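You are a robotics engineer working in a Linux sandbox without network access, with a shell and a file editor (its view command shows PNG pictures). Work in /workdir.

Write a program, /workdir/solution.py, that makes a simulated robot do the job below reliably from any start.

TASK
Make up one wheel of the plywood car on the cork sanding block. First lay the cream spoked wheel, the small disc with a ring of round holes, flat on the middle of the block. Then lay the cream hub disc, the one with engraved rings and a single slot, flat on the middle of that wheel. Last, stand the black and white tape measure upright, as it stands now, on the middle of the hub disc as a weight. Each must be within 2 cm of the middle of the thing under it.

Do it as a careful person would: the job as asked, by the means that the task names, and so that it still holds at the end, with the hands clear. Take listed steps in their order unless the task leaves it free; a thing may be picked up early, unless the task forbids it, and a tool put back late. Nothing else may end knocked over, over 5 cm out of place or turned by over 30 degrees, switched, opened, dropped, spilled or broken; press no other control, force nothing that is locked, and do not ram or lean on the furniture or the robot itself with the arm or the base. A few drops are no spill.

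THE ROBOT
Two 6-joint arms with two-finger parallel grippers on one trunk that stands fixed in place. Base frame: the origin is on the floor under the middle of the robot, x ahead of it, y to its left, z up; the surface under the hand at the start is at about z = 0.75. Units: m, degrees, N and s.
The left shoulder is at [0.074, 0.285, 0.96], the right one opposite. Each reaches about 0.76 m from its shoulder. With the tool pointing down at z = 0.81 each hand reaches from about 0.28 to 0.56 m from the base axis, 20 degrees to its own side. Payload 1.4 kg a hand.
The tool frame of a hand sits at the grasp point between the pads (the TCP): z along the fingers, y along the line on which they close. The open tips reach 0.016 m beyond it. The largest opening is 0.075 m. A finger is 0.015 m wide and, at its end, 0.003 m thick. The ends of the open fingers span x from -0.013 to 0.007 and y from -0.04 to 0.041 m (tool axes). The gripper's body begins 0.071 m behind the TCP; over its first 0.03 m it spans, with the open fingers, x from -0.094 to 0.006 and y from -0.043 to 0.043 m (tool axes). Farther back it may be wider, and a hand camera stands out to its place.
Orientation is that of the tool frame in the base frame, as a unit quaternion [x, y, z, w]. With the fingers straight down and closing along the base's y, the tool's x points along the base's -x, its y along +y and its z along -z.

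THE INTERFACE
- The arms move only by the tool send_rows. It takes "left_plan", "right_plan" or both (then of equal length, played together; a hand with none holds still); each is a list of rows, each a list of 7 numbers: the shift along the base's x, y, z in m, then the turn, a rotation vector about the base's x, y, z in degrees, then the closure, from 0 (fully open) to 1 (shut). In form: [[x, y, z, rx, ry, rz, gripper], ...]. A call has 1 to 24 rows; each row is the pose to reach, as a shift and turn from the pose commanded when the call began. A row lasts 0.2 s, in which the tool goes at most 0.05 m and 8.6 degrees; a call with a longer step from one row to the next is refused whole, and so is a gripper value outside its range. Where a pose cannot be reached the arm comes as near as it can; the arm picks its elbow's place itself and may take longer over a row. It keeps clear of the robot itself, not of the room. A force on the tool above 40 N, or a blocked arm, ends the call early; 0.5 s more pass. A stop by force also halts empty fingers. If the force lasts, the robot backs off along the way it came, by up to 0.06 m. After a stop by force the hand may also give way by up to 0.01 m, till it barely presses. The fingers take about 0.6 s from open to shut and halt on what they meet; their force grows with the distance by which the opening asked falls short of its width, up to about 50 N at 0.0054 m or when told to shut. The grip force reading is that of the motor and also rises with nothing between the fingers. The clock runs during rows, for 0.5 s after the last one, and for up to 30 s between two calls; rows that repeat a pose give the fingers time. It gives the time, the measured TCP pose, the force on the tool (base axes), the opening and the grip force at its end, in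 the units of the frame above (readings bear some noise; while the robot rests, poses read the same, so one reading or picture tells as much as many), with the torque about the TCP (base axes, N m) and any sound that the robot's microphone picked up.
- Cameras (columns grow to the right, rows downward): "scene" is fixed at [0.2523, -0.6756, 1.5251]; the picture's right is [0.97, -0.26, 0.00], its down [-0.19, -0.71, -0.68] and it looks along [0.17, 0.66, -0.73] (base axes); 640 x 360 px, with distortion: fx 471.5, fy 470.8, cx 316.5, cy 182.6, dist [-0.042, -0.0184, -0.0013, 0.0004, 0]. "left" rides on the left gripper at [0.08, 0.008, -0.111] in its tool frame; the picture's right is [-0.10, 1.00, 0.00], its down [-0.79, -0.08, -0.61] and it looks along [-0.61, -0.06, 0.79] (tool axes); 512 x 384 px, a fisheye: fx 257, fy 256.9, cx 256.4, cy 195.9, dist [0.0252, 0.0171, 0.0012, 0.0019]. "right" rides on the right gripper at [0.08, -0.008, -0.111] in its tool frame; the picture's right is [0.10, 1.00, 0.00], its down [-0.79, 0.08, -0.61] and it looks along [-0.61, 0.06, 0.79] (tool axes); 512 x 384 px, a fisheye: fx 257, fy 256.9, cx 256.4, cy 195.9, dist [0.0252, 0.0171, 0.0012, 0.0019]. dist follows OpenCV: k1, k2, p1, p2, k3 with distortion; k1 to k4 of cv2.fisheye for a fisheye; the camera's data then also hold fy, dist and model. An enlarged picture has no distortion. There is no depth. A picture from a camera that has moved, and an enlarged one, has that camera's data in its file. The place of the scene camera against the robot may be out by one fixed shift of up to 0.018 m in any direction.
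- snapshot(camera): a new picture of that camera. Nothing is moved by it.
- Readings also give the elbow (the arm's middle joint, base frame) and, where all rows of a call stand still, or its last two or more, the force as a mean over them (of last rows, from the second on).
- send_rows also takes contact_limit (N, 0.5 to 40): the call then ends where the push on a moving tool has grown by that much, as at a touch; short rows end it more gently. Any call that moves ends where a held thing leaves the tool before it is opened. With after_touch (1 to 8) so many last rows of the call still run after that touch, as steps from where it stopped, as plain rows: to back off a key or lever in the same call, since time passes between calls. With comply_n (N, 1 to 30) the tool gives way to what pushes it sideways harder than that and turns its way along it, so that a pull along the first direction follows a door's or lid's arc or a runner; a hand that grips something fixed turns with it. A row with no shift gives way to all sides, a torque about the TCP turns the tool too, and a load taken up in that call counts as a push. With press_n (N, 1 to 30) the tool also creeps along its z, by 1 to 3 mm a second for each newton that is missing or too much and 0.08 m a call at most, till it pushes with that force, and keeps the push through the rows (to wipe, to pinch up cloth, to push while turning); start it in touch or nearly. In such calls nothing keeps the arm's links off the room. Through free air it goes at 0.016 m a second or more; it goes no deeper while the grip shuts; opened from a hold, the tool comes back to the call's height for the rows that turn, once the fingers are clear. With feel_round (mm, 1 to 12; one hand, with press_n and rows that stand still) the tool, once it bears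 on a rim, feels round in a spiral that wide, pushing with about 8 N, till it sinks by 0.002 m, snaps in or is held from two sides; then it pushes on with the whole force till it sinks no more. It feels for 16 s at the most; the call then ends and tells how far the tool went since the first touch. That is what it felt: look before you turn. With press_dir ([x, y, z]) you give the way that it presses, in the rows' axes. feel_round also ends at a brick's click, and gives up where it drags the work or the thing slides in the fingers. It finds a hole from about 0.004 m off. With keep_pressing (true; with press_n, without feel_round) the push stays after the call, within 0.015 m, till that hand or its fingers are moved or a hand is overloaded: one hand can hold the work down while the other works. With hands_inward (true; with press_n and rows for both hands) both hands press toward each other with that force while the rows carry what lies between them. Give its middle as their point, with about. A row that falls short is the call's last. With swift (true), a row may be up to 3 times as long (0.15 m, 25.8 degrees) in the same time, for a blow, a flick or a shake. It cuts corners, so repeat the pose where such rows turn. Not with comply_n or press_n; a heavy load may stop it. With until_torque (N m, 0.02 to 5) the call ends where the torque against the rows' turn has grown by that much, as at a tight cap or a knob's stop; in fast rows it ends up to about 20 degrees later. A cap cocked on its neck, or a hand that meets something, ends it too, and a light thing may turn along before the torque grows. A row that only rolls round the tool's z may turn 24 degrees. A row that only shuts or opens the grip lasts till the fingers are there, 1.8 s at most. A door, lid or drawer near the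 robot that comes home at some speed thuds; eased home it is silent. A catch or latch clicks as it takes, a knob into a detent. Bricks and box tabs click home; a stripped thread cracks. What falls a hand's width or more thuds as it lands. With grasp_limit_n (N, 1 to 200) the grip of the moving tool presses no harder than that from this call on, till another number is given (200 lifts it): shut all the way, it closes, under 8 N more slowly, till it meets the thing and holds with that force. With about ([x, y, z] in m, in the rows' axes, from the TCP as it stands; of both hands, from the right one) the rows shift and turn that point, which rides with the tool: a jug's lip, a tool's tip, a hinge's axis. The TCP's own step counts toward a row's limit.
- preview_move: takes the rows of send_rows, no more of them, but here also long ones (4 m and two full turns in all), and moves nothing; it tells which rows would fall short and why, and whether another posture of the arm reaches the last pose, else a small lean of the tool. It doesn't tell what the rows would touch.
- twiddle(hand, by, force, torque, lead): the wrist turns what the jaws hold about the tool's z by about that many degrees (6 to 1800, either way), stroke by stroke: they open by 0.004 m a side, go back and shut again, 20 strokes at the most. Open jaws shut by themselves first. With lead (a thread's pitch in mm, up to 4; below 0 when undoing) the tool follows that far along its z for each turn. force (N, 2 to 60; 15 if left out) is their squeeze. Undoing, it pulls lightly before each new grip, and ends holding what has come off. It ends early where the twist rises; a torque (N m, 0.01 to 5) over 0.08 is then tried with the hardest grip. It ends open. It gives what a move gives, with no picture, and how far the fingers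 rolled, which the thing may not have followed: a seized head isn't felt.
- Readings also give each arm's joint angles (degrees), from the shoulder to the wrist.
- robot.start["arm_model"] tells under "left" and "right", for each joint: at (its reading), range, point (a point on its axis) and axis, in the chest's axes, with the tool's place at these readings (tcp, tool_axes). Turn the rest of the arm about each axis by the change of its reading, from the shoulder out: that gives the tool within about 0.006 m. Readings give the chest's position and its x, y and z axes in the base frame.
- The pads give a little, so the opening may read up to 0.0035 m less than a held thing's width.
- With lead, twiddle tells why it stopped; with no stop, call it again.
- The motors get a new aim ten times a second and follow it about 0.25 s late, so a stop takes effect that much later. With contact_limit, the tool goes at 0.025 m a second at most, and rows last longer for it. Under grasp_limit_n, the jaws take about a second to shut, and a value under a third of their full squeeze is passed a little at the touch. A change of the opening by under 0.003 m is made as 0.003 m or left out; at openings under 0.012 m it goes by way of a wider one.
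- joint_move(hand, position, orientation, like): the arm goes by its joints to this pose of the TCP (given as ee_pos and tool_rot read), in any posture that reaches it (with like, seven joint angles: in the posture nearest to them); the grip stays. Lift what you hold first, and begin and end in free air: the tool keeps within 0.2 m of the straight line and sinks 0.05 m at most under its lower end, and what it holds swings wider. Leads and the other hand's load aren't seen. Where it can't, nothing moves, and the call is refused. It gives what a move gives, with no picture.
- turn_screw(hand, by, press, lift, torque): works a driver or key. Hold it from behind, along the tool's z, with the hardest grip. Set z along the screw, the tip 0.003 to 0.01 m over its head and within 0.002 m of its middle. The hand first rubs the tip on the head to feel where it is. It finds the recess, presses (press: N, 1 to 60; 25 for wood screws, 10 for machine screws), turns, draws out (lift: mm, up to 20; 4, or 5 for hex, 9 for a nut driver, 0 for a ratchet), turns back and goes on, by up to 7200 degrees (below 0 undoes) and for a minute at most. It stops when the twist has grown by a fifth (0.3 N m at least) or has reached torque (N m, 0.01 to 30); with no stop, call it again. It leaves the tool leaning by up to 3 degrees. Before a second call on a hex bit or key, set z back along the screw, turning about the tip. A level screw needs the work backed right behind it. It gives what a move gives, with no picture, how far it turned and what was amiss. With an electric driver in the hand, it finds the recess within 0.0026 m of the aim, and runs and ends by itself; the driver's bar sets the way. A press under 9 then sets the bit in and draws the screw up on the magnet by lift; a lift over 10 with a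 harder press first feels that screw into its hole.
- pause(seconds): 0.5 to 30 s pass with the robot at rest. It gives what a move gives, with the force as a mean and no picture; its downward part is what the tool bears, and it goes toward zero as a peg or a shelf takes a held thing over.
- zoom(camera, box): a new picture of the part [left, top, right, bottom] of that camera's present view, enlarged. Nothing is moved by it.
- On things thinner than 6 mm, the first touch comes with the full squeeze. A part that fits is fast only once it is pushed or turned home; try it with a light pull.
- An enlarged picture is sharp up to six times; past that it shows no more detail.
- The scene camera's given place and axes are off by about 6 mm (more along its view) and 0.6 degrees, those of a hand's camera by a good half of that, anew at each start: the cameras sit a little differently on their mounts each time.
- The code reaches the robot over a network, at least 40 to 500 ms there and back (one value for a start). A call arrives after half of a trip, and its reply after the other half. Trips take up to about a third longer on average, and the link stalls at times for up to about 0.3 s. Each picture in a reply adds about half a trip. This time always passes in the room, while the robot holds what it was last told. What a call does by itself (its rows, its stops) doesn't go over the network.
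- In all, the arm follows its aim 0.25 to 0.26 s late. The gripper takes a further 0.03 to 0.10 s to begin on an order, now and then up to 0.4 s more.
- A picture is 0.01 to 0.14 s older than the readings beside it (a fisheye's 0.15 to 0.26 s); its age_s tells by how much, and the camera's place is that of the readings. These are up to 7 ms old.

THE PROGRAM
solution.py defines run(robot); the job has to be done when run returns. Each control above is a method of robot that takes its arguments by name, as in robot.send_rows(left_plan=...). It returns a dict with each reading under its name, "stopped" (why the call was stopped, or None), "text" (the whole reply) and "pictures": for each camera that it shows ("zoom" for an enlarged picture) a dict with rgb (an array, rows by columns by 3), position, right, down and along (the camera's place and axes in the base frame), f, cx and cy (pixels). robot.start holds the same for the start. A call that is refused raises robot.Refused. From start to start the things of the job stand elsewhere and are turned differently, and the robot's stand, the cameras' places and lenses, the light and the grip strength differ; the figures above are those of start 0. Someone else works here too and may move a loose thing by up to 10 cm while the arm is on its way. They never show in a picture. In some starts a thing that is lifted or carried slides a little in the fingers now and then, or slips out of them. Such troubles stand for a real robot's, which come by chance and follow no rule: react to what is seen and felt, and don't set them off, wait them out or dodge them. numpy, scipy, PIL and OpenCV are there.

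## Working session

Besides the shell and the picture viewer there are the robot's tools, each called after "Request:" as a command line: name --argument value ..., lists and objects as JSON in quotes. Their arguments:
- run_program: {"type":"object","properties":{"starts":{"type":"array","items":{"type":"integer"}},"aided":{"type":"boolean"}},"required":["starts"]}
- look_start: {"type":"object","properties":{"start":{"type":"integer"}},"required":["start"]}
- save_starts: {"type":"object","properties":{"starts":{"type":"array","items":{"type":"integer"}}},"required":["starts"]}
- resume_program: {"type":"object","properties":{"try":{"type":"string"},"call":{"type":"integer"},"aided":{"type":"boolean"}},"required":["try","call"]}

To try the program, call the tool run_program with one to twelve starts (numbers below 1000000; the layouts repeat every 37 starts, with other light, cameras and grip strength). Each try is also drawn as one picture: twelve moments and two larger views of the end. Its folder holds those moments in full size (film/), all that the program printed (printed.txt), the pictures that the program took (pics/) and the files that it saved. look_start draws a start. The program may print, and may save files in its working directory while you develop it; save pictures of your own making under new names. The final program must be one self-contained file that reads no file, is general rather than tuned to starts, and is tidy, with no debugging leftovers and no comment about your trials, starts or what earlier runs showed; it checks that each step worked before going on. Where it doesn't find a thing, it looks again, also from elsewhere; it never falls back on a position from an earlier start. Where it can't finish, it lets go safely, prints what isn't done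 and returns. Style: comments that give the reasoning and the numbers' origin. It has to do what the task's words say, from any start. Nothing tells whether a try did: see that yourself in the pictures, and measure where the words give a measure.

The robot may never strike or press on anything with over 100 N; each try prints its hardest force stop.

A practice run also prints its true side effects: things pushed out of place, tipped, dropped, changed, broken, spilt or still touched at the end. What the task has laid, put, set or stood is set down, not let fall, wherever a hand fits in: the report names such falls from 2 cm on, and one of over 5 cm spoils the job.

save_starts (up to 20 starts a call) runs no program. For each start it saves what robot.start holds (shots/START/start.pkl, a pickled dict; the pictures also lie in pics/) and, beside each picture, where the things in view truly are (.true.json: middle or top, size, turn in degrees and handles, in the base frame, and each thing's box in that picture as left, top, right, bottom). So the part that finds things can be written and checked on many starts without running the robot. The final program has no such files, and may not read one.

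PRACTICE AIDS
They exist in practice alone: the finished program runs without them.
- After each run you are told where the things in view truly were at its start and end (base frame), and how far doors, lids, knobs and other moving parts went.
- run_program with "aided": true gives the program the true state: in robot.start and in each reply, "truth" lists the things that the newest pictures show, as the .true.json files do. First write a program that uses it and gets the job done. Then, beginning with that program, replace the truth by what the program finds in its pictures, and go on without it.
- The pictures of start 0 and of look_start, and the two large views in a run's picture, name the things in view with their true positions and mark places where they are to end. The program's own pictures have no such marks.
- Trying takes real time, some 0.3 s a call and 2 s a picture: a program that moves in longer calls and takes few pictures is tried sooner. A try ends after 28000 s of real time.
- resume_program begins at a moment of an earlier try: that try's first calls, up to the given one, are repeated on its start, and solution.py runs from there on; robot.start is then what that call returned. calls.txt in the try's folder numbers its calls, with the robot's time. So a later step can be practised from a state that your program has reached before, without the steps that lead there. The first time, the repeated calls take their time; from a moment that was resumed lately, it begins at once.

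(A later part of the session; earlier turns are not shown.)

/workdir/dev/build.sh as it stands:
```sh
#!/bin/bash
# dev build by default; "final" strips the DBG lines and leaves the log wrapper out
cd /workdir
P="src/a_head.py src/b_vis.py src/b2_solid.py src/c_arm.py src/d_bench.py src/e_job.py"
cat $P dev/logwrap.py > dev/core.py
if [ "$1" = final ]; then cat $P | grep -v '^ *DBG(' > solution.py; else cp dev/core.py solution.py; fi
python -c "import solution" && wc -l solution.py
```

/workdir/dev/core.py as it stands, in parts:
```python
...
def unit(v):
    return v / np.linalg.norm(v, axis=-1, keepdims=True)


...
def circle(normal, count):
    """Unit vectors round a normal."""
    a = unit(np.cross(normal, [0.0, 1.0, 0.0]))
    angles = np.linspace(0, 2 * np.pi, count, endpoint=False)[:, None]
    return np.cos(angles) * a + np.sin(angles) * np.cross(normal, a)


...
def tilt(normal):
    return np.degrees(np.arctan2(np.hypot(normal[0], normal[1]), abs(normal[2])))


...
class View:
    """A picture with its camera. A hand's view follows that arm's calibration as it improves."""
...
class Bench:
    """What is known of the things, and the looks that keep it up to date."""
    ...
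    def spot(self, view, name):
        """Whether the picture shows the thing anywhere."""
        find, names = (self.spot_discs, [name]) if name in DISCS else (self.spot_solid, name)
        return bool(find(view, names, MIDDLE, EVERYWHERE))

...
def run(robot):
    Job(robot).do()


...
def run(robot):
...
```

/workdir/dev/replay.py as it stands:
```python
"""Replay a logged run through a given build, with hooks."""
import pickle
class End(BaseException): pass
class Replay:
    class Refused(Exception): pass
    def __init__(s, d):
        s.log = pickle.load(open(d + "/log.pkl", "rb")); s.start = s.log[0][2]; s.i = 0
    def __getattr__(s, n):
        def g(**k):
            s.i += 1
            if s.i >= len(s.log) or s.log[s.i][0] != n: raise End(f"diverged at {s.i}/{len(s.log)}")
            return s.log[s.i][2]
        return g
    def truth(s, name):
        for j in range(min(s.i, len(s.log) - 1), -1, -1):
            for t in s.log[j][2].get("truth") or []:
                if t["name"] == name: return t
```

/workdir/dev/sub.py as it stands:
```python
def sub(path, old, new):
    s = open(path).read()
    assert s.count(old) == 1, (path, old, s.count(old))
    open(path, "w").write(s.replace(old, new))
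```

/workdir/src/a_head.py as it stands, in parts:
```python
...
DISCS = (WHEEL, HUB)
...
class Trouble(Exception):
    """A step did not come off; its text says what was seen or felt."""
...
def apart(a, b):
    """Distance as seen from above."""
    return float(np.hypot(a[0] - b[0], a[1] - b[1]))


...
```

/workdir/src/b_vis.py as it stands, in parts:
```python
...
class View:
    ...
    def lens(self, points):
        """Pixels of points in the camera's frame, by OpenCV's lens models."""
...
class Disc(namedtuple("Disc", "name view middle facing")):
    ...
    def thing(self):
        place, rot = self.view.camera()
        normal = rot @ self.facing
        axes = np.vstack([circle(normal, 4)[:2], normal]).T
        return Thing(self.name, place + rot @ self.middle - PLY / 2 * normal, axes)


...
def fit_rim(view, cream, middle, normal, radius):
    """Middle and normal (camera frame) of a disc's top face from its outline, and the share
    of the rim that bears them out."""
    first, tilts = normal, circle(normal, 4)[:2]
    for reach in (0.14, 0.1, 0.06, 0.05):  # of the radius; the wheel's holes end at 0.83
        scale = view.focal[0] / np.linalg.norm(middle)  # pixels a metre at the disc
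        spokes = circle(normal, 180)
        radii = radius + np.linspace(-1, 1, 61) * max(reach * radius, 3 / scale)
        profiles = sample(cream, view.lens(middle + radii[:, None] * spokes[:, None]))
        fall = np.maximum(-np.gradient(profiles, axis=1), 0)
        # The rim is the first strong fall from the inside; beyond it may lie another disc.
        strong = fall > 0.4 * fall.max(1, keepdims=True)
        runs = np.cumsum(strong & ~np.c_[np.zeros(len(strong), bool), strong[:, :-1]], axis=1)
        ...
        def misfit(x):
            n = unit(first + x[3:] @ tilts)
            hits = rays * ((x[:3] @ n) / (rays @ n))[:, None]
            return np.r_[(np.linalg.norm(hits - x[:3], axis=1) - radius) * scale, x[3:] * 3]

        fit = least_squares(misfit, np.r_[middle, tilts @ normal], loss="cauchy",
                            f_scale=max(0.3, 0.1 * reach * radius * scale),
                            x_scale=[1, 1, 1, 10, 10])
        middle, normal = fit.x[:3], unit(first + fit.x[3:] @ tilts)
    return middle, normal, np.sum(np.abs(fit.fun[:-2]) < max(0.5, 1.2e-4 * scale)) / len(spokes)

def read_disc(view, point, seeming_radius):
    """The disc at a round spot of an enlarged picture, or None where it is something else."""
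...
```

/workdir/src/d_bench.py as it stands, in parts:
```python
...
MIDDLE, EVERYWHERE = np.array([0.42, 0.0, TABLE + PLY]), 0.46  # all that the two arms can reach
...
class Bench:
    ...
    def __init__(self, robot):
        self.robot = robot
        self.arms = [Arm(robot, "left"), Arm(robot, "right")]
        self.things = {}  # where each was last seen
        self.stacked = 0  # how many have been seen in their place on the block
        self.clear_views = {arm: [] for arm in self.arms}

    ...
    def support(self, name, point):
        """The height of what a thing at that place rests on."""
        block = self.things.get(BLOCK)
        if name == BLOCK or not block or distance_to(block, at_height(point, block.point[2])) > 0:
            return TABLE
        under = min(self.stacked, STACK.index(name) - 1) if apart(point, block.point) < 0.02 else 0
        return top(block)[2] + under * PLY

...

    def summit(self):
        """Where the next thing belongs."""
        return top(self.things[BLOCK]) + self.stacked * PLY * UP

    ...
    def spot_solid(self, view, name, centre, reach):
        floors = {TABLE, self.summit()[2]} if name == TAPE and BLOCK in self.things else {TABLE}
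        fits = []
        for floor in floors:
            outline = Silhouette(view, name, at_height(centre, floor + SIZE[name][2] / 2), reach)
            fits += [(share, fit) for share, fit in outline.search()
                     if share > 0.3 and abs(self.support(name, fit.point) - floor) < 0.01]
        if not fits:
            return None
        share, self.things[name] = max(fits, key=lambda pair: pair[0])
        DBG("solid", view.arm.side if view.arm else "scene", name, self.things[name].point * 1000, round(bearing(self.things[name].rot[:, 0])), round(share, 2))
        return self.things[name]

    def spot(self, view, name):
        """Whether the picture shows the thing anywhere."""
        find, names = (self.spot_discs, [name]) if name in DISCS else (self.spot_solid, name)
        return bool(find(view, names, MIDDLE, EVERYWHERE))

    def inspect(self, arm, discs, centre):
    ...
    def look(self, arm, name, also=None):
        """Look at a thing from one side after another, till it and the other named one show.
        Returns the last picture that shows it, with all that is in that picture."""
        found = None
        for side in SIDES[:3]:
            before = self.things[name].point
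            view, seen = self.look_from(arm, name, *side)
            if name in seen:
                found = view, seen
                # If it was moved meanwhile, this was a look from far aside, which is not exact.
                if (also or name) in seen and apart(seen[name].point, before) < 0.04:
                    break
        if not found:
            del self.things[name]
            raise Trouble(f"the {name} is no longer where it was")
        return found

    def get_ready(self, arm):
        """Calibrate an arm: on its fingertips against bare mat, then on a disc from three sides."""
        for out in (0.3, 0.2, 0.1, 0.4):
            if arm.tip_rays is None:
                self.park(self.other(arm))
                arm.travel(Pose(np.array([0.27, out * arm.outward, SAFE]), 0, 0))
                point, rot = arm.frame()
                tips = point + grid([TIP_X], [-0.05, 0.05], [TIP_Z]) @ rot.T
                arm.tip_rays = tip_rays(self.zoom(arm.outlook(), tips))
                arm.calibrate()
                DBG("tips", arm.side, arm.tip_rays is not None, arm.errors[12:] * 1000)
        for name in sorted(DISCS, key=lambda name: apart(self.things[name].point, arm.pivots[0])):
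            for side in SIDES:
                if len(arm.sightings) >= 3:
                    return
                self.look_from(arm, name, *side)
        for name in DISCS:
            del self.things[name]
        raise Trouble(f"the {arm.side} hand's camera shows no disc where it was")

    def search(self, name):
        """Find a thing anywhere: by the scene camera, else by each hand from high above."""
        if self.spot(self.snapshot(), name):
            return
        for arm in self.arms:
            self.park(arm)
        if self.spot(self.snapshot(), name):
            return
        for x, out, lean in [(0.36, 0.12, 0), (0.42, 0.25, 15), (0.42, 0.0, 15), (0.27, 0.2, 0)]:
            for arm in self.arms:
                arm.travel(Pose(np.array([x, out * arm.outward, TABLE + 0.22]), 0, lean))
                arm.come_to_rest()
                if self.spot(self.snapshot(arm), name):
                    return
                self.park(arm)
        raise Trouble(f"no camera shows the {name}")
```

```bash
cd /workdir && PYTHONPATH=dev python - <<'E'
from sub import sub
sub('src/b_vis.py','''    first, tilts = normal, circle(normal, 4)[:2]
''','''    tilts = circle(normal, 4)[:2]
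''')
sub('src/b_vis.py','''            n = unit(first + x[3:] @ tilts)
            hits = rays * ((x[:3] @ n) / (rays @ n))[:, None]
            return np.r_[(np.linalg.norm(hits - x[:3], axis=1) - radius) * scale, x[3:] * 3]

        fit = least_squares(misfit, np.r_[middle, tilts @ normal], loss="cauchy",
                            f_scale=max(0.3, 0.1 * reach * radius * scale),
                            x_scale=[1, 1, 1, 10, 10])
        middle, normal = fit.x[:3], unit(first + fit.x[3:] @ tilts)
''','''            m, n = middle + x[:3], unit(normal + x[3:] @ tilts)
            hits = rays * ((m @ n) / (rays @ n))[:, None]
            return np.r_[(np.linalg.norm(hits - m, axis=1) - radius) * scale, tilts @ n * 3]

        # Short steps, or the fit may leap to a false best in which the rim passes through the lens.
        fit = least_squares(misfit, np.zeros(5), x_scale=[0.003] * 3 + [0.03] * 2, loss="cauchy",
                            f_scale=max(0.3, 0.1 * reach * radius * scale))
        middle, normal = middle + fit.x[:3], unit(normal + fit.x[3:] @ tilts)
''')
E
bash dev/build.sh; cat > tmp/cmpdisc.py <<'E'
import sys, pickle, importlib.util, os, numpy as np, time
sys.path.insert(0,'/workdir/dev')
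from replay import Replay, End
import core as new
d=os.path.abspath(sys.argv[1])
spec=importlib.util.spec_from_file_location('s',d+'/solution.py'); s=importlib.util.module_from_spec(spec); spec.loader.exec_module(s)
R=Replay(d)
P=lambda *a: print(os.path.basename(d),*a,file=sys.stderr)
rd=s.read_disc; D=[]; T=[0,0]
def rdd(*a):
    t=time.time(); r=rd(*a); T[0]+=time.time()-t; t=time.time(); n=new.read_disc(*a); T[1]+=time.time()-t
    if (r and r.name)!=(n and n.name): P(R.i,'old',r and r.name,'new',n and n.name, n and n.thing().point*1000, n and R.truth(n.name)['centre'])
    elif r:
        D.append((np.linalg.norm(r.middle-n.middle)*1000,np.degrees(np.linalg.norm(r.facing-n.facing))))
        if D[-1][0]>0.5 or D[-1][1]>0.3: P(R.i,'differs',np.round(D[-1],2),r.thing().point*1000,n.thing().point*1000,round(s.tilt(r.thing().rot[:,2]),2),round(s.tilt(n.thing().rot[:,2]),2))
    return r
s.read_disc=rdd
wd='/tmp/rp_'+os.path.basename(d); os.makedirs(wd,exist_ok=True); os.chdir(wd)
try: s.run(R)
except End as e: print(e)
P(len(D),'median',np.median(D,0).round(3).tolist(),'time',T)
E
ls -d runs/021_* | OMP_NUM_THREADS=1 xargs -P2 -n1 python tmp/cmpdisc.py 2>&1 >/dev/null
```

```text
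1407 solution.py
021_start201 27 median [0.0, 0.0] time [1.0892763137817383, 1.1182925701141357]
021_start200 25 median [0.0, 0.0] time [2.2873995304107666, 2.28022837638855]
021_start202 26 median [0.0, 0.0] time [1.131056308746338, 1.131044626235962]
021_start203 24 median [0.0, 0.0] time [0.8595139980316162, 0.8296811580657959]
021_start204 28 median [0.0, 0.0] time [1.3655576705932617, 1.3635737895965576]
021_start205 25 median [0.0, 0.0] time [1.2745943069458008, 1.308842658996582]
021_start206 28 median [0.0, 0.0] time [1.1616804599761963, 1.1466724872589111]
021_start207 38 median [0.0, 0.0] time [1.9725656509399414, 2.063735008239746]
021_start208 27 median [0.0, 0.0] time [1.6152138710021973, 1.628293514251709]
021_start209 34 median [0.0, 0.0] time [1.3133354187011719, 1.2756221294403076]
021_start210 26 median [0.0, 0.0] time [1.5990526676177979, 1.5454246997833252]
021_start211 140 old None new hub disc [366.4  -2.8 786.6] [0.369, -0.009, 0.784]
021_start211 27 median [0.0, 0.0] time [1.4278631210327148, 1.4128379821777344]
```

```bash
cd /workdir && PYTHONPATH=dev python - <<'E'
from sub import sub
sub('src/d_bench.py','''            fits += [(share, fit) for share, fit in outline.search()
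                     if share > 0.3 and abs(self.support(name, fit.point) - floor) < 0.01]
        if not fits:
            return None
        share, self.things[name] = max(fits, key=lambda pair: pair[0])
''','''            fits += [(share, fit) for share, fit in outline.search()
                     if share > 0.3 and apart(fit.point, centre) < reach
                     and abs(self.support(name, fit.point) - floor) < 0.01]
        if not fits:
            return None
        # Of two likely shapes, the one nearer the expected place is the likelier.
        share, self.things[name] = max(fits, key=lambda pair: pair[0] - apart(pair[1].point, centre))
''')
sub('src/d_bench.py','''        """Whether the picture shows the thing anywhere."""
        find, names = (self.spot_discs, [name]) if name in DISCS else (self.spot_solid, name)
        return bool(find(view, names, MIDDLE, EVERYWHERE))
''','''        """Whether the picture shows the thing anywhere but where a close look found nothing."""
        find, names = (self.spot_discs, [name]) if name in DISCS else (self.spot_solid, name)
        if find(view, names, MIDDLE, EVERYWHERE):
            if all(apart(self.things[name].point, place) > 0.02 for place in self.ruled_out[name]):
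                return True
            del self.things[name]
        return False
''')
sub('src/d_bench.py','''        self.stacked = 0  # how''','''        self.ruled_out = {name: [] for name in STACK}  # where each was looked for in vain
        self.stacked = 0  # how''')
sub('src/d_bench.py','''    def summit(self):''','''    def forget(self, name):
        self.ruled_out[name].append(self.things.pop(name).point)

    def summit(self):''')
sub('src/d_bench.py','''        if not found:
            del self.things[name]
''','''        if not found:
            self.forget(name)
''')
sub('src/d_bench.py','''        for name in DISCS:
            del self.things[name]
''','''        for name in DISCS:
            self.forget(name)
''')
sub('src/d_bench.py','''        raise Trouble(f"no camera shows the {name}")''','''        self.ruled_out[name].clear()  # it may have been there after all
        raise Trouble(f"no camera shows the {name}")''')
E
bash dev/build.sh; ls dev; sed -n 1,40p dev/$(ls dev | grep -i -E "scene|find" | head -1)
```

```text
1418 solution.py
build.sh
calls.py
core.py
core017.py
events.py
explore_head.py
geo.py
inject.py
kin.py
logwrap.py
mkinject.py
mont.py
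pic.py
replay.py
sub.py
vis0.pysed: read error on dev/: Is a directory
```

```bash
cd /workdir && cat > tmp/scenetest.py <<'E'
import sys,pickle,glob,os,numpy as np,io,contextlib
sys.path.insert(0,'dev')
import core as s
np.set_printoptions(precision=0, suppress=True, linewidth=200)
seen=set()
for d in sorted(glob.glob('runs/0*/'),reverse=True):
    n=int(d.split('start')[1][:-1])
    if n in seen or not os.path.exists(d+'log.pkl') or n%2!=int(sys.argv[1]): continue
    st=pickle.load(open(d+'log.pkl','rb'))[0][2]
    if not st.get('truth'): continue
    seen.add(n)
    b=s.Bench.__new__(s.Bench); b.things={}; b.stacked=0; b.ruled_out={k:[] for k in s.STACK}
    v=s.View(st['pictures']['scene'])
    for name in (s.BLOCK,s.TAPE):
        with contextlib.redirect_stdout(io.StringIO()): ok=b.spot(v,name)
        t=[x for x in st['truth'] if x['name']==name]
        e=ok and t and s.apart(b.things[name].point,t[0]['centre'])
        if not ok: print(n,name,'not found')
        elif not t or e>0.03: print(n,name,'WRONG',b.things[name].point*1000,t and t[0]['centre'])
print(len(seen))
E
for k in 0 1; do OMP_NUM_THREADS=1 python tmp/scenetest.py $k > tmp/st$k.txt 2>&1 & done; wait; cat tmp/st0.txt tmp/st1.txt
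```

```text
154 tape measure WRONG [393. 127. 784.] [0.382, 0.16, 0.783]
39
159 tape measure WRONG [414. 205. 784.] [0.413, 0.237, 0.783]
139 tape measure not found
137 sanding block WRONG [374. -48. 765.] [0.369, -0.007, 0.765]
137 tape measure WRONG [435.  54. 784.] [0.431, 0.1, 0.783]
109 tape measure WRONG [349. 266. 784.] [0.366, 0.24, 0.783]
17 tape measure not found
40
```

Request:
run_program --starts '[212,213,214,215,216,217,218,219,220,221,222,223]' --aided true

```text
start 212: the program ran to its end; ended at 274 s after 195 calls; force stops 0; side effects: none; picture: runs/022_start212/film.png
truly, at the start (base frame, m): spoked wheel middle [0.419, -0.281, 0.751], turned -132.0 degrees; sanding block middle [0.434, -0.117, 0.765], turned -90.0 degrees; hub disc middle [0.518, -0.055, 0.751], turned 174.0 degrees; tape measure middle [0.369, 0.081, 0.783], turned 0.0 degrees; side panel middle [0.585, 0.04, 0.807], turned 18.0 degrees; windscreen frame middle [0.585, 0.069, 0.789], turned 108.0 degrees; side panel middle [0.58, 0.056, 0.757], turned 18.0 degrees; steering wheel middle [0.588, 0.055, 0.771], turned 108.0 degrees; wing mirror middle [0.566, 0.139, 0.751], turned 40.0 degrees; dashboard middle [0.566, -0.009, 0.751], turned -109.0 degrees; steering column middle [0.598, 0.056, 0.771], turned 18.0 degrees; bulkhead middle [0.608, 0.048, 0.78], turned 108.0 degrees; console rib middle [0.59, -0.01, 0.751], turned -99.0 degrees; belly plate middle [0.622, 0.123, 0.751], turned -78.0 degrees; bonnet middle [0.628, 0.118, 0.76], turned -89.0 degrees; boot lid middle [0.629, 0.129, 0.757], turned -74.0 degrees
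truly, at the end (base frame, m): spoked wheel middle [0.431, -0.115, 0.781], turned -132.0 degrees; sanding block middle [0.434, -0.117, 0.765], turned -90.0 degrees; hub disc middle [0.432, -0.116, 0.784], turned 174.0 degrees; tape measure middle [0.429, -0.116, 0.819], turned 0.0 degrees; instruction sheet middle [0.525, 0.465, 0.75], its own corners [[0.415, 0.531, 0.75], [0.425, 0.384, 0.751], [0.635, 0.399, 0.75], [0.625, 0.546, 0.75]], 100% lying open; rear bumper middle [0.579, -0.4, 0.751], turned -90.0 degrees; display base middle [0.505, -0.655, 0.756], turned -90.0 degrees; axle bar middle [0.58, -0.3, 0.751], turned -90.0 degrees; front bumper middle [0.61, -0.46, 0.751], turned -90.0 degrees; spent plywood sheet middle [0.57, 0.275, 0.751], turned 7.0 degrees; wood chip middle [0.478, -0.126, 0.751], turned -102.0 degrees; nose panel middle [0.631, -0.3, 0.751], turned -90.0 degrees

start 213: the program ran to its end; ended at 242 s after 176 calls; force stops 0; side effects: none; picture: runs/022_start213/film.png
truly, at the start (base frame, m): spoked wheel middle [0.501, -0.093, 0.751], turned 135.0 degrees; sanding block middle [0.373, 0.095, 0.765], turned -167.0 degrees; hub disc middle [0.402, -0.001, 0.751], turned 98.0 degrees; tape measure middle [0.49, 0.254, 0.783], turned 0.0 degrees; display base middle [0.505, -0.555, 0.756], turned -90.0 degrees; side panel middle [0.585, 0.14, 0.807], turned 18.0 degrees; windscreen frame middle [0.585, 0.169, 0.789], turned 108.0 degrees; steering wheel middle [0.588, 0.155, 0.771], turned 108.0 degrees; side panel middle [0.58, 0.156, 0.757], turned 18.0 degrees; dashboard middle [0.566, 0.091, 0.751], turned -109.0 degrees; bulkhead middle [0.608, 0.148, 0.78], turned 108.0 degrees; console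 rib middle [0.59, 0.09, 0.751], turned -99.0 degrees; rear bumper middle [0.579, -0.3, 0.751], turned -90.0 degrees; front bumper middle [0.61, -0.36, 0.751], turned -90.0 degrees; belly plate middle [0.622, 0.223, 0.751], turned -78.0 degrees; bonnet middle [0.628, 0.218, 0.76], turned -89.0 degrees
truly, at the end (base frame, m): spoked wheel middle [0.374, 0.094, 0.781], turned 135.0 degrees; sanding block middle [0.373, 0.095, 0.765], turned -166.0 degrees; hub disc middle [0.375, 0.093, 0.784], turned 99.0 degrees; tape measure middle [0.375, 0.092, 0.819], turned 0.0 degrees; display base middle [0.505, -0.555, 0.756], turned -90.0 degrees; instruction sheet middle [0.525, 0.565, 0.75], its own corners [[0.415, 0.631, 0.75], [0.425, 0.484, 0.751], [0.635, 0.499, 0.75], [0.625, 0.646, 0.75]], 100% lying open; spent plywood sheet middle [0.57, 0.375, 0.751], turned 7.0 degrees; wing mirror middle [0.566, 0.239, 0.751], turned 40.0 degrees; front bumper middle [0.61, -0.36, 0.751], turned -90.0 degrees; axle bar middle [0.58, -0.2, 0.751], turned -90.0 degrees; windscreen frame middle [0.585, 0.169, 0.789], turned 108.0 degrees; side panel middle [0.585, 0.14, 0.807], turned 18.0 degrees; side panel middle [0.58, 0.156, 0.757], turned 18.0 degrees; belly plate middle [0.622, 0.223, 0.751], turned -78.0 degrees; steering wheel middle [0.588, 0.155, 0.771], turned 108.0 degrees; boot lid middle [0.629, 0.229, 0.757], turned -74.0 degrees

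start 214: the program ran to its end; ended at 230 s after 184 calls; force stops 0; side effects: none; picture: runs/022_start214/film.png
truly, at the start (base frame, m): spoked wheel middle [0.509, -0.077, 0.751], turned -63.0 degrees; sanding block middle [0.409, -0.045, 0.765], turned -130.0 degrees; hub disc middle [0.531, -0.147, 0.751], turned -38.0 degrees; tape measure middle [0.428, 0.047, 0.783], turned 0.0 degrees; axle bar middle [0.58, -0.25, 0.751], turned -90.0 degrees; floor plate middle [0.597, -0.099, 0.754], turned -123.0 degrees; seat side middle [0.592, -0.076, 0.751], turned -68.0 degrees; rear bumper middle [0.579, -0.35, 0.751], turned -90.0 degrees; nose panel middle [0.631, -0.25, 0.751], turned -90.0 degrees; wing mirror middle [0.605, -0.04, 0.751], turned -116.0 degrees; dashboard middle [0.566, 0.041, 0.751], turned -109.0 degrees; side panel middle [0.585, 0.09, 0.807], turned 18.0 degrees; cross brace middle [0.649, -0.059, 0.753], turned -105.0 degrees; console rib middle [0.59, 0.04, 0.751], turned -99.0 degrees; axle bar middle [0.624, -0.002, 0.751], turned -102.0 degrees; seat side middle [0.64, -0.032, 0.751], turned -135.0 degrees
truly, at the end (base frame, m): spoked wheel middle [0.409, -0.045, 0.781], turned -108.0 degrees; sanding block middle [0.409, -0.045, 0.765], turned -130.0 degrees; hub disc middle [0.408, -0.044, 0.784], turned -48.0 degrees; tape measure middle [0.406, -0.044, 0.819], turned 0.0 degrees; display base middle [0.505, -0.605, 0.756], turned -90.0 degrees; rear bumper middle [0.579, -0.35, 0.751], turned -90.0 degrees; spent plywood sheet middle [0.57, 0.325, 0.751], turned 7.0 degrees; front bumper middle [0.609, -0.41, 0.751], turned -90.0 degrees; axle bar middle [0.58, -0.25, 0.751], turned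 -90.0 degrees; wing mirror middle [0.566, 0.189, 0.751], turned 40.0 degrees; nose panel middle [0.631, -0.25, 0.751], turned -90.0 degrees; wood chip middle [0.478, -0.076, 0.751], turned -102.0 degrees

start 215: the program ran to its end; ended at 283 s after 200 calls; force stops 0; side effects: none; picture: runs/022_start215/film.png
truly, at the start (base frame, m): spoked wheel middle [0.522, -0.254, 0.751], turned 147.0 degrees; sanding block middle [0.404, -0.013, 0.765], turned -83.0 degrees; hub disc middle [0.489, 0.016, 0.751], turned 121.0 degrees; tape measure middle [0.379, 0.222, 0.783], turned 0.0 degrees; side panel middle [0.585, 0.09, 0.807], turned 18.0 degrees; windscreen frame middle [0.585, 0.118, 0.789], turned 108.0 degrees; side panel middle [0.58, 0.106, 0.757], turned 18.0 degrees; steering wheel middle [0.588, 0.104, 0.771], turned 108.0 degrees; steering column middle [0.598, 0.106, 0.771], turned 18.0 degrees; bulkhead middle [0.608, 0.098, 0.78], turned 108.0 degrees; dashboard middle [0.566, 0.041, 0.751], turned -109.0 degrees; spent plywood sheet middle [0.57, 0.325, 0.751], turned 7.0 degrees; belly plate middle [0.622, 0.173, 0.751], turned -78.0 degrees; console rib middle [0.59, 0.04, 0.751], turned -99.0 degrees; bonnet middle [0.628, 0.168, 0.76], turned -89.0 degrees; boot lid middle [0.629, 0.179, 0.757], turned -74.0 degrees
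truly, at the end (base frame, m): spoked wheel middle [0.401, -0.011, 0.781], turned -177.0 degrees; sanding block middle [0.402, -0.012, 0.765], turned -82.0 degrees; hub disc middle [0.402, -0.011, 0.784], turned 117.0 degrees; tape measure middle [0.401, -0.009, 0.819], turned 0.0 degrees; instruction sheet middle [0.525, 0.515, 0.75], its own corners [[0.415, 0.581, 0.75], [0.426, 0.434, 0.751], [0.635, 0.448, 0.75], [0.625, 0.596, 0.75]], 100% lying open; display base middle [0.505, -0.605, 0.756], turned -90.0 degrees; rear bumper middle [0.579, -0.35, 0.751], turned -90.0 degrees; spent plywood sheet middle [0.57, 0.325, 0.751], turned 7.0 degrees; front bumper middle [0.609, -0.41, 0.751], turned -90.0 degrees; axle bar middle [0.58, -0.25, 0.751], turned -90.0 degrees; wing mirror middle [0.566, 0.189, 0.751], turned 40.0 degrees; nose panel middle [0.631, -0.25, 0.751], turned -90.0 degrees
Trouble: the left arm stopped in row 6 (left hand): the held thing left the tool; the commanded pose is now the measured one

start 216: the program ran to its end; ended at 246 s after 165 calls; force stops 0; side effects: none; picture: runs/022_start216/film.png
truly, at the start (base frame, m): spoked wheel middle [0.37, -0.297, 0.751], turned -143.0 degrees; sanding block middle [0.389, -0.028, 0.765], turned -135.0 degrees; hub disc middle [0.491, -0.197, 0.751], turned -66.0 degrees; tape measure middle [0.449, 0.185, 0.783], turned 0.0 degrees; side panel middle [0.585, 0.04, 0.807], turned 18.0 degrees; axle bar middle [0.58, -0.3, 0.751], turned -90.0 degrees; floor plate middle [0.597, -0.149, 0.754], turned -123.0 degrees; windscreen frame middle [0.585, 0.068, 0.789], turned 108.0 degrees; seat side middle [0.592, -0.126, 0.751], turned -68.0 degrees; side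 panel middle [0.58, 0.056, 0.757], turned 18.0 degrees; steering wheel middle [0.588, 0.054, 0.771], turned 108.0 degrees; dashboard middle [0.566, -0.009, 0.751], turned -109.0 degrees; bulkhead middle [0.608, 0.048, 0.78], turned 108.0 degrees; console rib middle [0.59, -0.01, 0.751], turned -99.0 degrees; nose panel middle [0.631, -0.3, 0.751], turned -90.0 degrees; rear bumper middle [0.579, -0.4, 0.751], turned -90.0 degrees
truly, at the end (base frame, m): spoked wheel middle [0.389, -0.027, 0.781], turned -143.0 degrees; sanding block middle [0.389, -0.028, 0.765], turned -135.0 degrees; hub disc middle [0.388, -0.028, 0.784], turned -65.0 degrees; tape measure middle [0.385, -0.025, 0.819], turned 2.0 degrees; instruction sheet middle [0.525, 0.465, 0.75], its own corners [[0.415, 0.531, 0.75], [0.426, 0.384, 0.751], [0.635, 0.398, 0.75], [0.625, 0.546, 0.75]], 100% lying open; rear bumper middle [0.579, -0.4, 0.751], turned -90.0 degrees; display base middle [0.505, -0.655, 0.756], turned -90.0 degrees; axle bar middle [0.58, -0.3, 0.751], turned -90.0 degrees; spent plywood sheet middle [0.57, 0.275, 0.751], turned 7.0 degrees; front bumper middle [0.609, -0.46, 0.751], turned -90.0 degrees; nose panel middle [0.631, -0.3, 0.751], turned -90.0 degrees

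start 217: the program ran to its end; ended at 301 s after 236 calls; force stops 0; side effects: none; picture: runs/022_start217/film.png
truly, at the start (base frame, m): spoked wheel middle [0.412, -0.184, 0.751], turned -165.0 degrees; sanding block middle [0.394, 0.013, 0.765], turned -87.0 degrees; hub disc middle [0.48, 0.019, 0.751], turned 53.0 degrees; tape measure middle [0.502, 0.231, 0.783], turned 0.0 degrees; side panel middle [0.585, 0.09, 0.807], turned 18.0 degrees; windscreen frame middle [0.585, 0.118, 0.789], turned 108.0 degrees; wing mirror middle [0.566, 0.189, 0.751], turned 40.0 degrees; side panel middle [0.58, 0.106, 0.757], turned 18.0 degrees; floor plate middle [0.597, -0.099, 0.754], turned -123.0 degrees; seat side middle [0.592, -0.076, 0.751], turned -68.0 degrees; axle bar middle [0.58, -0.25, 0.751], turned -90.0 degrees; dashboard middle [0.566, 0.041, 0.751], turned -109.0 degrees; bulkhead middle [0.608, 0.098, 0.78], turned 108.0 degrees; console rib middle [0.59, 0.04, 0.751], turned -99.0 degrees; wing mirror middle [0.605, -0.04, 0.751], turned -116.0 degrees; spent plywood sheet middle [0.57, 0.325, 0.751], turned 7.0 degrees
truly, at the end (base frame, m): spoked wheel middle [0.394, 0.012, 0.781], turned -165.0 degrees; sanding block middle [0.394, 0.013, 0.765], turned -87.0 degrees; hub disc middle [0.394, 0.01, 0.784], turned 53.0 degrees; tape measure middle [0.396, 0.01, 0.819], turned 2.0 degrees; instruction sheet middle [0.525, 0.515, 0.75], its own corners [[0.415, 0.581, 0.75], [0.426, 0.434, 0.751], [0.635, 0.448, 0.75], [0.625, 0.596, 0.75]], 100% lying open; display base middle [0.505, -0.605, 0.756], turned -90.0 degrees; rear bumper middle [0.579, -0.35, 0.751], turned -90.0 degrees; spent plywood sheet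 middle [0.57, 0.325, 0.751], turned 7.0 degrees; front bumper middle [0.609, -0.41, 0.751], turned -90.0 degrees; axle bar middle [0.58, -0.25, 0.751], turned -90.0 degrees; wing mirror middle [0.566, 0.189, 0.751], turned 40.0 degrees; nose panel middle [0.631, -0.25, 0.751], turned -90.0 degrees
Trouble: the right arm stopped in row 7 (right hand): the held thing left the tool; the commanded pose is now the measured one
Trouble: the left arm stopped in row 7 (left hand): the held thing left the tool; the commanded pose is now the measured one

start 218: the program ran to its end; ended at 226 s after 193 calls; force stops 0; side effects: none; picture: runs/022_start218/film.png
truly, at the start (base frame, m): spoked wheel middle [0.56, -0.156, 0.751], turned 177.0 degrees; sanding block middle [0.369, -0.062, 0.765], turned -49.0 degrees; hub disc middle [0.507, -0.118, 0.751], turned -26.0 degrees; tape measure middle [0.444, 0.039, 0.783], turned 0.0 degrees; side panel middle [0.585, 0.09, 0.807], turned 18.0 degrees; windscreen frame middle [0.585, 0.118, 0.789], turned 108.0 degrees; dashboard middle [0.566, 0.041, 0.751], turned -109.0 degrees; side panel middle [0.58, 0.106, 0.757], turned 18.0 degrees; steering wheel middle [0.588, 0.104, 0.771], turned 108.0 degrees; bulkhead middle [0.608, 0.098, 0.78], turned 108.0 degrees; console rib middle [0.59, 0.04, 0.751], turned -99.0 degrees; belly plate middle [0.622, 0.173, 0.751], turned -78.0 degrees; bonnet middle [0.628, 0.168, 0.76], turned -89.0 degrees; boot lid middle [0.629, 0.179, 0.757], turned -74.0 degrees; wing mirror middle [0.605, -0.04, 0.751], turned -116.0 degrees; axle bar middle [0.624, -0.002, 0.751], turned -102.0 degrees
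truly, at the end (base frame, m): spoked wheel middle [0.37, -0.067, 0.781], turned 177.0 degrees; sanding block middle [0.369, -0.062, 0.765], turned -49.0 degrees; hub disc middle [0.369, -0.068, 0.784], turned 4.0 degrees; tape measure middle [0.367, -0.066, 0.819], turned 0.0 degrees; instruction sheet middle [0.525, 0.515, 0.75], its own corners [[0.415, 0.581, 0.75], [0.426, 0.434, 0.751], [0.635, 0.448, 0.75], [0.625, 0.596, 0.75]], 100% lying open; display base middle [0.505, -0.605, 0.756], turned -90.0 degrees; rear bumper middle [0.579, -0.35, 0.751], turned -90.0 degrees; spent plywood sheet middle [0.57, 0.325, 0.751], turned 7.0 degrees; front bumper middle [0.609, -0.41, 0.751], turned -90.0 degrees; axle bar middle [0.58, -0.25, 0.751], turned -90.0 degrees; wing mirror middle [0.566, 0.189, 0.751], turned 40.0 degrees
Trouble: the tape measure is no longer where it was

start 219: the program ran to its end; ended at 251 s after 186 calls; force stops 0; side effects: none; picture: runs/022_start219/film.png
truly, at the start (base frame, m): spoked wheel middle [0.437, -0.096, 0.751], turned -43.0 degrees; sanding block middle [0.388, 0.003, 0.765], turned 158.0 degrees; hub disc middle [0.529, -0.033, 0.751], turned -138.0 degrees; tape measure middle [0.423, 0.182, 0.783], turned 0.0 degrees; side panel middle [0.585, 0.09, 0.807], turned 18.0 degrees; wing mirror middle [0.566, 0.189, 0.751], turned 40.0 degrees; windscreen frame middle [0.585, 0.118, 0.789], turned 108.0 degrees; floor plate middle [0.597, -0.099, 0.754], turned -123.0 degrees; seat side middle [0.592, -0.076, 0.751], turned -68.0 degrees; axle bar middle [0.58, -0.25, 0.751], turned -90.0 degrees; side panel middle [0.58, 0.106, 0.757], turned 18.0 degrees; steering wheel middle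 [0.588, 0.104, 0.771], turned 108.0 degrees; wing mirror middle [0.605, -0.04, 0.751], turned -116.0 degrees; spent plywood sheet middle [0.57, 0.325, 0.751], turned 7.0 degrees; bulkhead middle [0.608, 0.098, 0.78], turned 108.0 degrees; dashboard middle [0.566, 0.041, 0.751], turned -109.0 degrees
truly, at the end (base frame, m): spoked wheel middle [0.387, 0.0, 0.781], turned -44.0 degrees; sanding block middle [0.388, 0.003, 0.765], turned 158.0 degrees; hub disc middle [0.389, -0.001, 0.784], turned -139.0 degrees; tape measure middle [0.391, -0.001, 0.819], turned 0.0 degrees; instruction sheet middle [0.525, 0.515, 0.75], its own corners [[0.415, 0.581, 0.75], [0.426, 0.434, 0.751], [0.635, 0.448, 0.75], [0.625, 0.596, 0.75]], 100% lying open; display base middle [0.505, -0.605, 0.756], turned -90.0 degrees; rear bumper middle [0.579, -0.35, 0.751], turned -90.0 degrees; spent plywood sheet middle [0.57, 0.325, 0.751], turned 7.0 degrees; front bumper middle [0.609, -0.41, 0.751], turned -90.0 degrees; axle bar middle [0.58, -0.25, 0.751], turned -90.0 degrees; wing mirror middle [0.566, 0.189, 0.751], turned 40.0 degrees; nose panel middle [0.631, -0.25, 0.751], turned -90.0 degrees
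Trouble: the right arm stopped in row 6 (right hand): the held thing left the tool; the commanded pose is now the measured one

start 220: the program ran to its end; ended at 383 s after 288 calls; force stops 0; side effects: none; picture: runs/022_start220/film.png
truly, at the start (base frame, m): spoked wheel middle [0.5, 0.039, 0.751], turned -8.0 degrees; sanding block middle [0.368, -0.025, 0.765], turned -120.0 degrees; hub disc middle [0.504, 0.072, 0.751], turned -180.0 degrees; tape measure middle [0.366, 0.24, 0.783], turned 0.0 degrees; side panel middle [0.585, 0.14, 0.807], turned 18.0 degrees; windscreen frame middle [0.585, 0.168, 0.789], turned 108.0 degrees; steering wheel middle [0.588, 0.154, 0.771], turned 108.0 degrees; side panel middle [0.58, 0.156, 0.757], turned 18.0 degrees; seat side middle [0.592, -0.026, 0.751], turned -68.0 degrees; spent plywood sheet middle [0.57, 0.375, 0.751], turned 7.0 degrees; steering column middle [0.598, 0.156, 0.771], turned 18.0 degrees; floor plate middle [0.597, -0.049, 0.754], turned -123.0 degrees; bulkhead middle [0.608, 0.148, 0.78], turned 108.0 degrees; dashboard middle [0.566, 0.091, 0.751], turned -109.0 degrees; axle bar middle [0.58, -0.2, 0.751], turned -90.0 degrees; wing mirror middle [0.605, 0.01, 0.751], turned -116.0 degrees
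truly, at the end (base frame, m): spoked wheel middle [0.367, -0.037, 0.781], turned -1.0 degrees; sanding block middle [0.372, -0.026, 0.765], turned -120.0 degrees; hub disc middle [0.367, -0.037, 0.784], turned -159.0 degrees; tape measure middle [0.369, -0.037, 0.819], turned 0.0 degrees; display base middle [0.505, -0.555, 0.756], turned -90.0 degrees; spent plywood sheet middle [0.57, 0.375, 0.751], turned 7.0 degrees; rear bumper middle [0.579, -0.3, 0.751], turned -90.0 degrees; front bumper middle [0.609, -0.36, 0.751], turned -90.0 degrees; wing mirror middle [0.566, 0.239, 0.751], turned 40.0 degrees; axle bar middle [0.58, -0.2, 0.751], turned -90.0 degrees; windscreen frame middle [0.585, 0.168, 0.789], turned 108.0 degrees; side panel middle [0.585, 0.14, 0.807], turned 18.0 degrees; side panel middle [0.58, 0.156, 0.757], turned 18.0 degrees; belly plate middle [0.622, 0.223, 0.751], turned -78.0 degrees; boot lid middle [0.629, 0.229, 0.757], turned -74.0 degrees; steering wheel middle [0.588, 0.154, 0.771], turned 108.0 degrees
Trouble: the left arm stopped in row 8 (left hand): the held thing left the tool; the commanded pose is now the measured one
Trouble: the right arm stopped in row 8 (right hand): the held thing left the tool; the commanded pose is now the measured one
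Trouble: the left arm stopped in row 8 (left hand): the held thing left the tool; the commanded pose is now the measured one

start 221: the program ran to its end; ended at 305 s after 202 calls; force stops 0; side effects: none; picture: runs/022_start221/film.png
truly, at the start (base frame, m): spoked wheel middle [0.372, -0.261, 0.751], turned -81.0 degrees; sanding block middle [0.37, -0.074, 0.765], turned 54.0 degrees; hub disc middle [0.465, -0.022, 0.751], turned 39.0 degrees; tape measure middle [0.383, 0.103, 0.783], turned 0.0 degrees; side panel middle [0.585, 0.09, 0.807], turned 18.0 degrees; axle bar middle [0.58, -0.25, 0.751], turned -90.0 degrees; dashboard middle [0.566, 0.041, 0.751], turned -109.0 degrees; windscreen frame middle [0.585, 0.118, 0.789], turned 108.0 degrees; floor plate middle [0.597, -0.099, 0.754], turned -123.0 degrees; seat side middle [0.592, -0.076, 0.751], turned -68.0 degrees; side panel middle [0.58, 0.106, 0.757], turned 18.0 degrees; steering wheel middle [0.588, 0.104, 0.771], turned 108.0 degrees; console rib middle [0.59, 0.04, 0.751], turned -99.0 degrees; wing mirror middle [0.566, 0.189, 0.751], turned 40.0 degrees; bulkhead middle [0.608, 0.098, 0.78], turned 108.0 degrees; rear bumper middle [0.579, -0.35, 0.751], turned -90.0 degrees
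truly, at the end (base frame, m): spoked wheel middle [0.37, -0.075, 0.781], turned -28.0 degrees; sanding block middle [0.371, -0.07, 0.765], turned 54.0 degrees; hub disc middle [0.37, -0.074, 0.784], turned 43.0 degrees; tape measure middle [0.368, -0.073, 0.819], turned -1.0 degrees; instruction sheet middle [0.525, 0.515, 0.75], its own corners [[0.415, 0.581, 0.75], [0.426, 0.434, 0.751], [0.635, 0.448, 0.75], [0.625, 0.596, 0.75]], 100% lying open; display base middle [0.505, -0.605, 0.756], turned -90.0 degrees; rear bumper middle [0.579, -0.35, 0.751], turned -90.0 degrees; spent plywood sheet middle [0.57, 0.325, 0.751], turned 7.0 degrees; front bumper middle [0.609, -0.41, 0.751], turned -90.0 degrees; axle bar middle [0.58, -0.25, 0.751], turned -90.0 degrees; wing mirror middle [0.566, 0.189, 0.751], turned 40.0 degrees; nose panel middle [0.631, -0.25, 0.751], turned -90.0 degrees
Trouble: the right arm stopped in row 11 (right hand): the held thing left the tool; the commanded pose is now the measured one

start 222: the program ran to its end; ended at 217 s after 162 calls; force stops 0; side effects: none; picture: runs/022_start222/film.png
truly, at the start (base frame, m): spoked wheel middle [0.54, -0.309, 0.751], turned 173.0 degrees; sanding block middle [0.428, -0.167, 0.765], turned -4.0 degrees; hub disc middle [0.488, -0.092, 0.751], turned 38.0 degrees; tape measure middle [0.489, 0.024, 0.783], turned 0.0 degrees; axle bar middle [0.63, -0.3, 0.751], turned -90.0 degrees; rear bumper middle [0.629, -0.4, 0.751], turned -90.0 degrees; nose panel middle [0.681, -0.3, 0.751], turned -90.0 degrees; floor plate middle [0.647, -0.149, 0.754], turned -123.0 degrees; seat side middle [0.642, -0.126, 0.751], turned -68.0 degrees; front bumper middle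 [0.659, -0.46, 0.751], turned -90.0 degrees; side panel middle [0.635, 0.04, 0.807], turned 18.0 degrees; wing mirror middle [0.655, -0.09, 0.751], turned -116.0 degrees; dashboard middle [0.616, -0.009, 0.751], turned -109.0 degrees; side panel middle [0.63, 0.056, 0.757], turned 18.0 degrees; windscreen frame middle [0.635, 0.068, 0.789], turned 108.0 degrees; steering wheel middle [0.638, 0.054, 0.771], turned 108.0 degrees
truly, at the end (base frame, m): spoked wheel middle [0.427, -0.169, 0.781], turned 173.0 degrees; sanding block middle [0.428, -0.167, 0.765], turned -4.0 degrees; hub disc middle [0.427, -0.167, 0.784], turned 38.0 degrees; tape measure middle [0.426, -0.168, 0.819], turned 0.0 degrees; rear bumper middle [0.629, -0.4, 0.751], turned -90.0 degrees; display base middle [0.555, -0.655, 0.756], turned -90.0 degrees; axle bar middle [0.63, -0.3, 0.751], turned -90.0 degrees; spent plywood sheet middle [0.62, 0.275, 0.751], turned 7.0 degrees; front bumper middle [0.659, -0.46, 0.751], turned -90.0 degrees

start 223: the program ran to its end; ended at 317 s after 217 calls; force stops 0; side effects: none; picture: runs/022_start223/film.png
truly, at the start (base frame, m): spoked wheel middle [0.427, -0.158, 0.751], turned -141.0 degrees; sanding block middle [0.366, -0.044, 0.765], turned -167.0 degrees; hub disc middle [0.496, -0.055, 0.751], turned -172.0 degrees; tape measure middle [0.368, 0.058, 0.783], turned 0.0 degrees; side panel middle [0.585, 0.04, 0.807], turned 18.0 degrees; wing mirror middle [0.566, 0.139, 0.751], turned 40.0 degrees; windscreen frame middle [0.585, 0.068, 0.789], turned 108.0 degrees; side panel middle [0.58, 0.056, 0.757], turned 18.0 degrees; steering wheel middle [0.588, 0.054, 0.771], turned 108.0 degrees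; bulkhead middle [0.608, 0.048, 0.78], turned 108.0 degrees; spent plywood sheet middle [0.57, 0.275, 0.751], turned 7.0 degrees; dashboard middle [0.566, -0.009, 0.751], turned -109.0 degrees; belly plate middle [0.622, 0.123, 0.751], turned -78.0 degrees; bonnet middle [0.628, 0.118, 0.76], turned -89.0 degrees; boot lid middle [0.629, 0.129, 0.757], turned -74.0 degrees; console rib middle [0.59, -0.01, 0.751], turned -99.0 degrees
truly, at the end (base frame, m): spoked wheel middle [0.368, -0.045, 0.781], turned -141.0 degrees; sanding block middle [0.366, -0.044, 0.765], turned -167.0 degrees; hub disc middle [0.365, -0.043, 0.784], turned -172.0 degrees; tape measure middle [0.366, -0.045, 0.819], turned 0.0 degrees; instruction sheet middle [0.525, 0.465, 0.75], its own corners [[0.415, 0.531, 0.75], [0.426, 0.384, 0.751], [0.635, 0.398, 0.75], [0.625, 0.546, 0.75]], 100% lying open; rear bumper middle [0.579, -0.4, 0.751], turned -90.0 degrees; display base middle [0.505, -0.655, 0.756], turned -90.0 degrees; spent plywood sheet middle [0.57, 0.275, 0.751], turned 7.0 degrees; axle bar middle [0.58, -0.3, 0.751], turned -90.0 degrees; front bumper middle [0.609, -0.46, 0.751], turned -90.0 degrees; nose panel middle [0.631, -0.3, 0.751], turned -90.0 degrees
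Trouble: the right arm stopped in row 8 (right hand): the held thing left the tool; the commanded pose is now the measured one
```

```bash
cd /workdir && python dev/events.py 022 | sed 's/; the commanded pose[^;]*//g; s/stopped in //g; s/the held thing left the tool/slip/g' | cut -c1-420; grep -B7 -A5 "Trouble" runs/022_start218/out.txt | cut -c1-150; echo =====;  grep -E "review|Trouble|grip |release|held|STEP" runs/022_start220/out.txt | cut -c1-130
```

```text
022_start212 
022_start213 
022_start214 
022_start215 83-84 sanding block [-2.  1.  0.] 1d; 115 STOP row 6 (left hand): slip; 114-115 hub disc [-3.  2.  0.] 3d
022_start216 
022_start217 65 STOP row 7 (right hand): slip; 186 STOP row 7 (left hand): slip
022_start218 
022_start219 67 STOP row 6 (right hand): slip; 91-92 spoked wheel [-2. -3.  0.] 1d
022_start220 84 STOP row 8 (left hand): slip; 117-118 sanding block [ 4. -3.  0.] 0d; 125 STOP row 8 (right hand): slip; 164 STOP row 8 (left hand): slip
022_start221 69 STOP row 11 (right hand): slip; 95-96 spoked wheel [-2. -1.  0.] 0d; 105-106 sanding block [1. 4. 0.] 0d
022_start222 99-100 hub disc [-1.  2.  0.] 0d
022_start223 111-112 hub disc [ 4. -1.  1.] 0d; 160 STOP row 8 (right hand): slip
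[121]  review 2 [ 0.3 -4.4 19.5] tilt 0.0 cream 0
[121] STEP tape measure arm costs [ 9.4 10.8] t 141.0
[126] solid left sanding block [363.6 -66.5 765. ] 130 0.75
[127] disc on disc [364.6 -73.6 786.3] 0.16 [364.7 -73.8 786. ]
[131]  review 2 [ 1.1 -7.3 19.5] tilt 0.0 cream 0
[134] solid left sanding block [366.3 -69.  765. ] -50 0.72
[140] solid left sanding block [365.7 -62.9 765. ] 131 0.71
Trouble: the tape measure is no longer where it was
[141] solid scene tape measure [445.3  39.2 783.8] -167 0.46
[141] STEP tape measure arm costs [14.7 20.4] t 167.1
[144] solid left sanding block [365.3 -64.2 765. ] -50 0.76
[144] solid left tape measure [443.7  35.7 783.8] 177 0.83
[145] disc on disc [366.1 -71.  786.6] 0.06 [366.3 -71.2 786. ]
=====
[46] STEP spoked wheel arm costs [3.3 4.3] t 56.5
[56]  review 0 [0. 0. 0.] tilt 0.0 cream 0
[61]  grip left 1.4 [501.8  39.1 765.9] -120 0
[79]   held spoked wheel moved [ 0.3 -0.2 -0.4] at [498.7  38.5 793.2] tilt 0.5 0.03 False
[83]   held spoked wheel moved [-0.3 -0.   0.1] at [421.7 -31.2 796.4] tilt 0.3 0.03 False
Trouble: the left arm stopped in row 8 (left hand): the held thing left the tool; the commanded pose is now the measured one
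[86] STEP spoked wheel arm costs [4. 0.] t 114.6
[96]  review 1 [18.3  2.6 15.9] tilt 0.4 cream 0
[101]  grip right 0.0 [382.4 -16.2 795.2] 50 0
[120]   held spoked wheel moved [-0.   0.  -0.4] at [379.  -15.9 795.4] tilt 0.4 0.03 False
[124]   held spoked wheel moved [-0.1 -0.3  0.8] at [406.1 -51.8 796.1] tilt 0.3 0.03 False
Trouble: the right arm stopped in row 8 (right hand): the held thing left the tool; the commanded pose is now the measured one
[127] STEP spoked wheel arm costs [4. 4.] t 168.0
[136]  review 1 [11.2 -8.5 16.8] tilt 0.0 cream 0
[140]  grip left 0.1 [382.2 -38.2 796.6] -20 0
[159]   held spoked wheel moved [-0.5  0.2 -0.1] at [383.4 -38.2 799.8] tilt 0.6 0.0302 False
[163]   held spoked wheel moved [ 0.1  0.2 -0.5] at [354.7 -81.8 800.6] tilt 0.7 0.03 False
Trouble: the left arm stopped in row 8 (left hand): the held thing left the tool; the commanded pose is now the measured one
[166] STEP spoked wheel arm costs [8. 4.] t 220.2
[175]  review 1 [-4.1 -9.8 15.9] tilt 0.1 cream 0
[175] STEP hub disc arm costs [2.5 5.8] t 230.7
[184]  review 1 [ -3.6 -12.8  16.8] tilt 0.1 cream 0
[184] STEP spoked wheel arm costs [8. 4.] t 242.8
[193]  review 1 [ -4.2 -10.2  16.2] tilt 0.0 cream 0
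[193] STEP hub disc arm costs [2.5 8.1] t 255.3
[202]  review 1 [ -3.7 -12.9  16.7] tilt 0.0 cream 0
[206]  grip left 2.8 [503.9  71.7 765.2] -120 0
[226]   held hub disc moved [-0.3 -0.2 -0.1] at [500.7  73.7 797.5] tilt 0.2 0.0294 False
[231]   held hub disc moved [-0.1  0.2 -0.1] at [428.4 -33.6 802.7] tilt 0.3 0.0294 False
[237]   release miss [0.2 0.6 1.6] F [0.5, 0.7, 0.6]
[247]  review 2 [ -3.7 -12.3  19.5] tilt 0.0 cream 0
[247] STEP tape measure arm costs [9.3 inf] t 325.6
[253]  grip left 0.4 [364.7 240.5 791.8] 3.112813259696452 0
[266]   held tape measure moved [0.  0.  1.8] at [364.2 239.8 835.6] tilt 0.2 0.0316 False
[271]   held tape measure moved [ 0.  0. -4.] at [367.6  63.8 829.9] tilt 0.3 0.0316 False
[273]   held tape measure moved [ 0.   0.  -1.5] at [366.  -38.1 849.4] tilt 0.2 0.0316 False
[276]   release miss [ 0.3 -0.   2.3] F [4.6, -4.7, 2.6]
[287]  review 3 [ -4.  -10.2  54.8] tilt 0.0 cream 0
```

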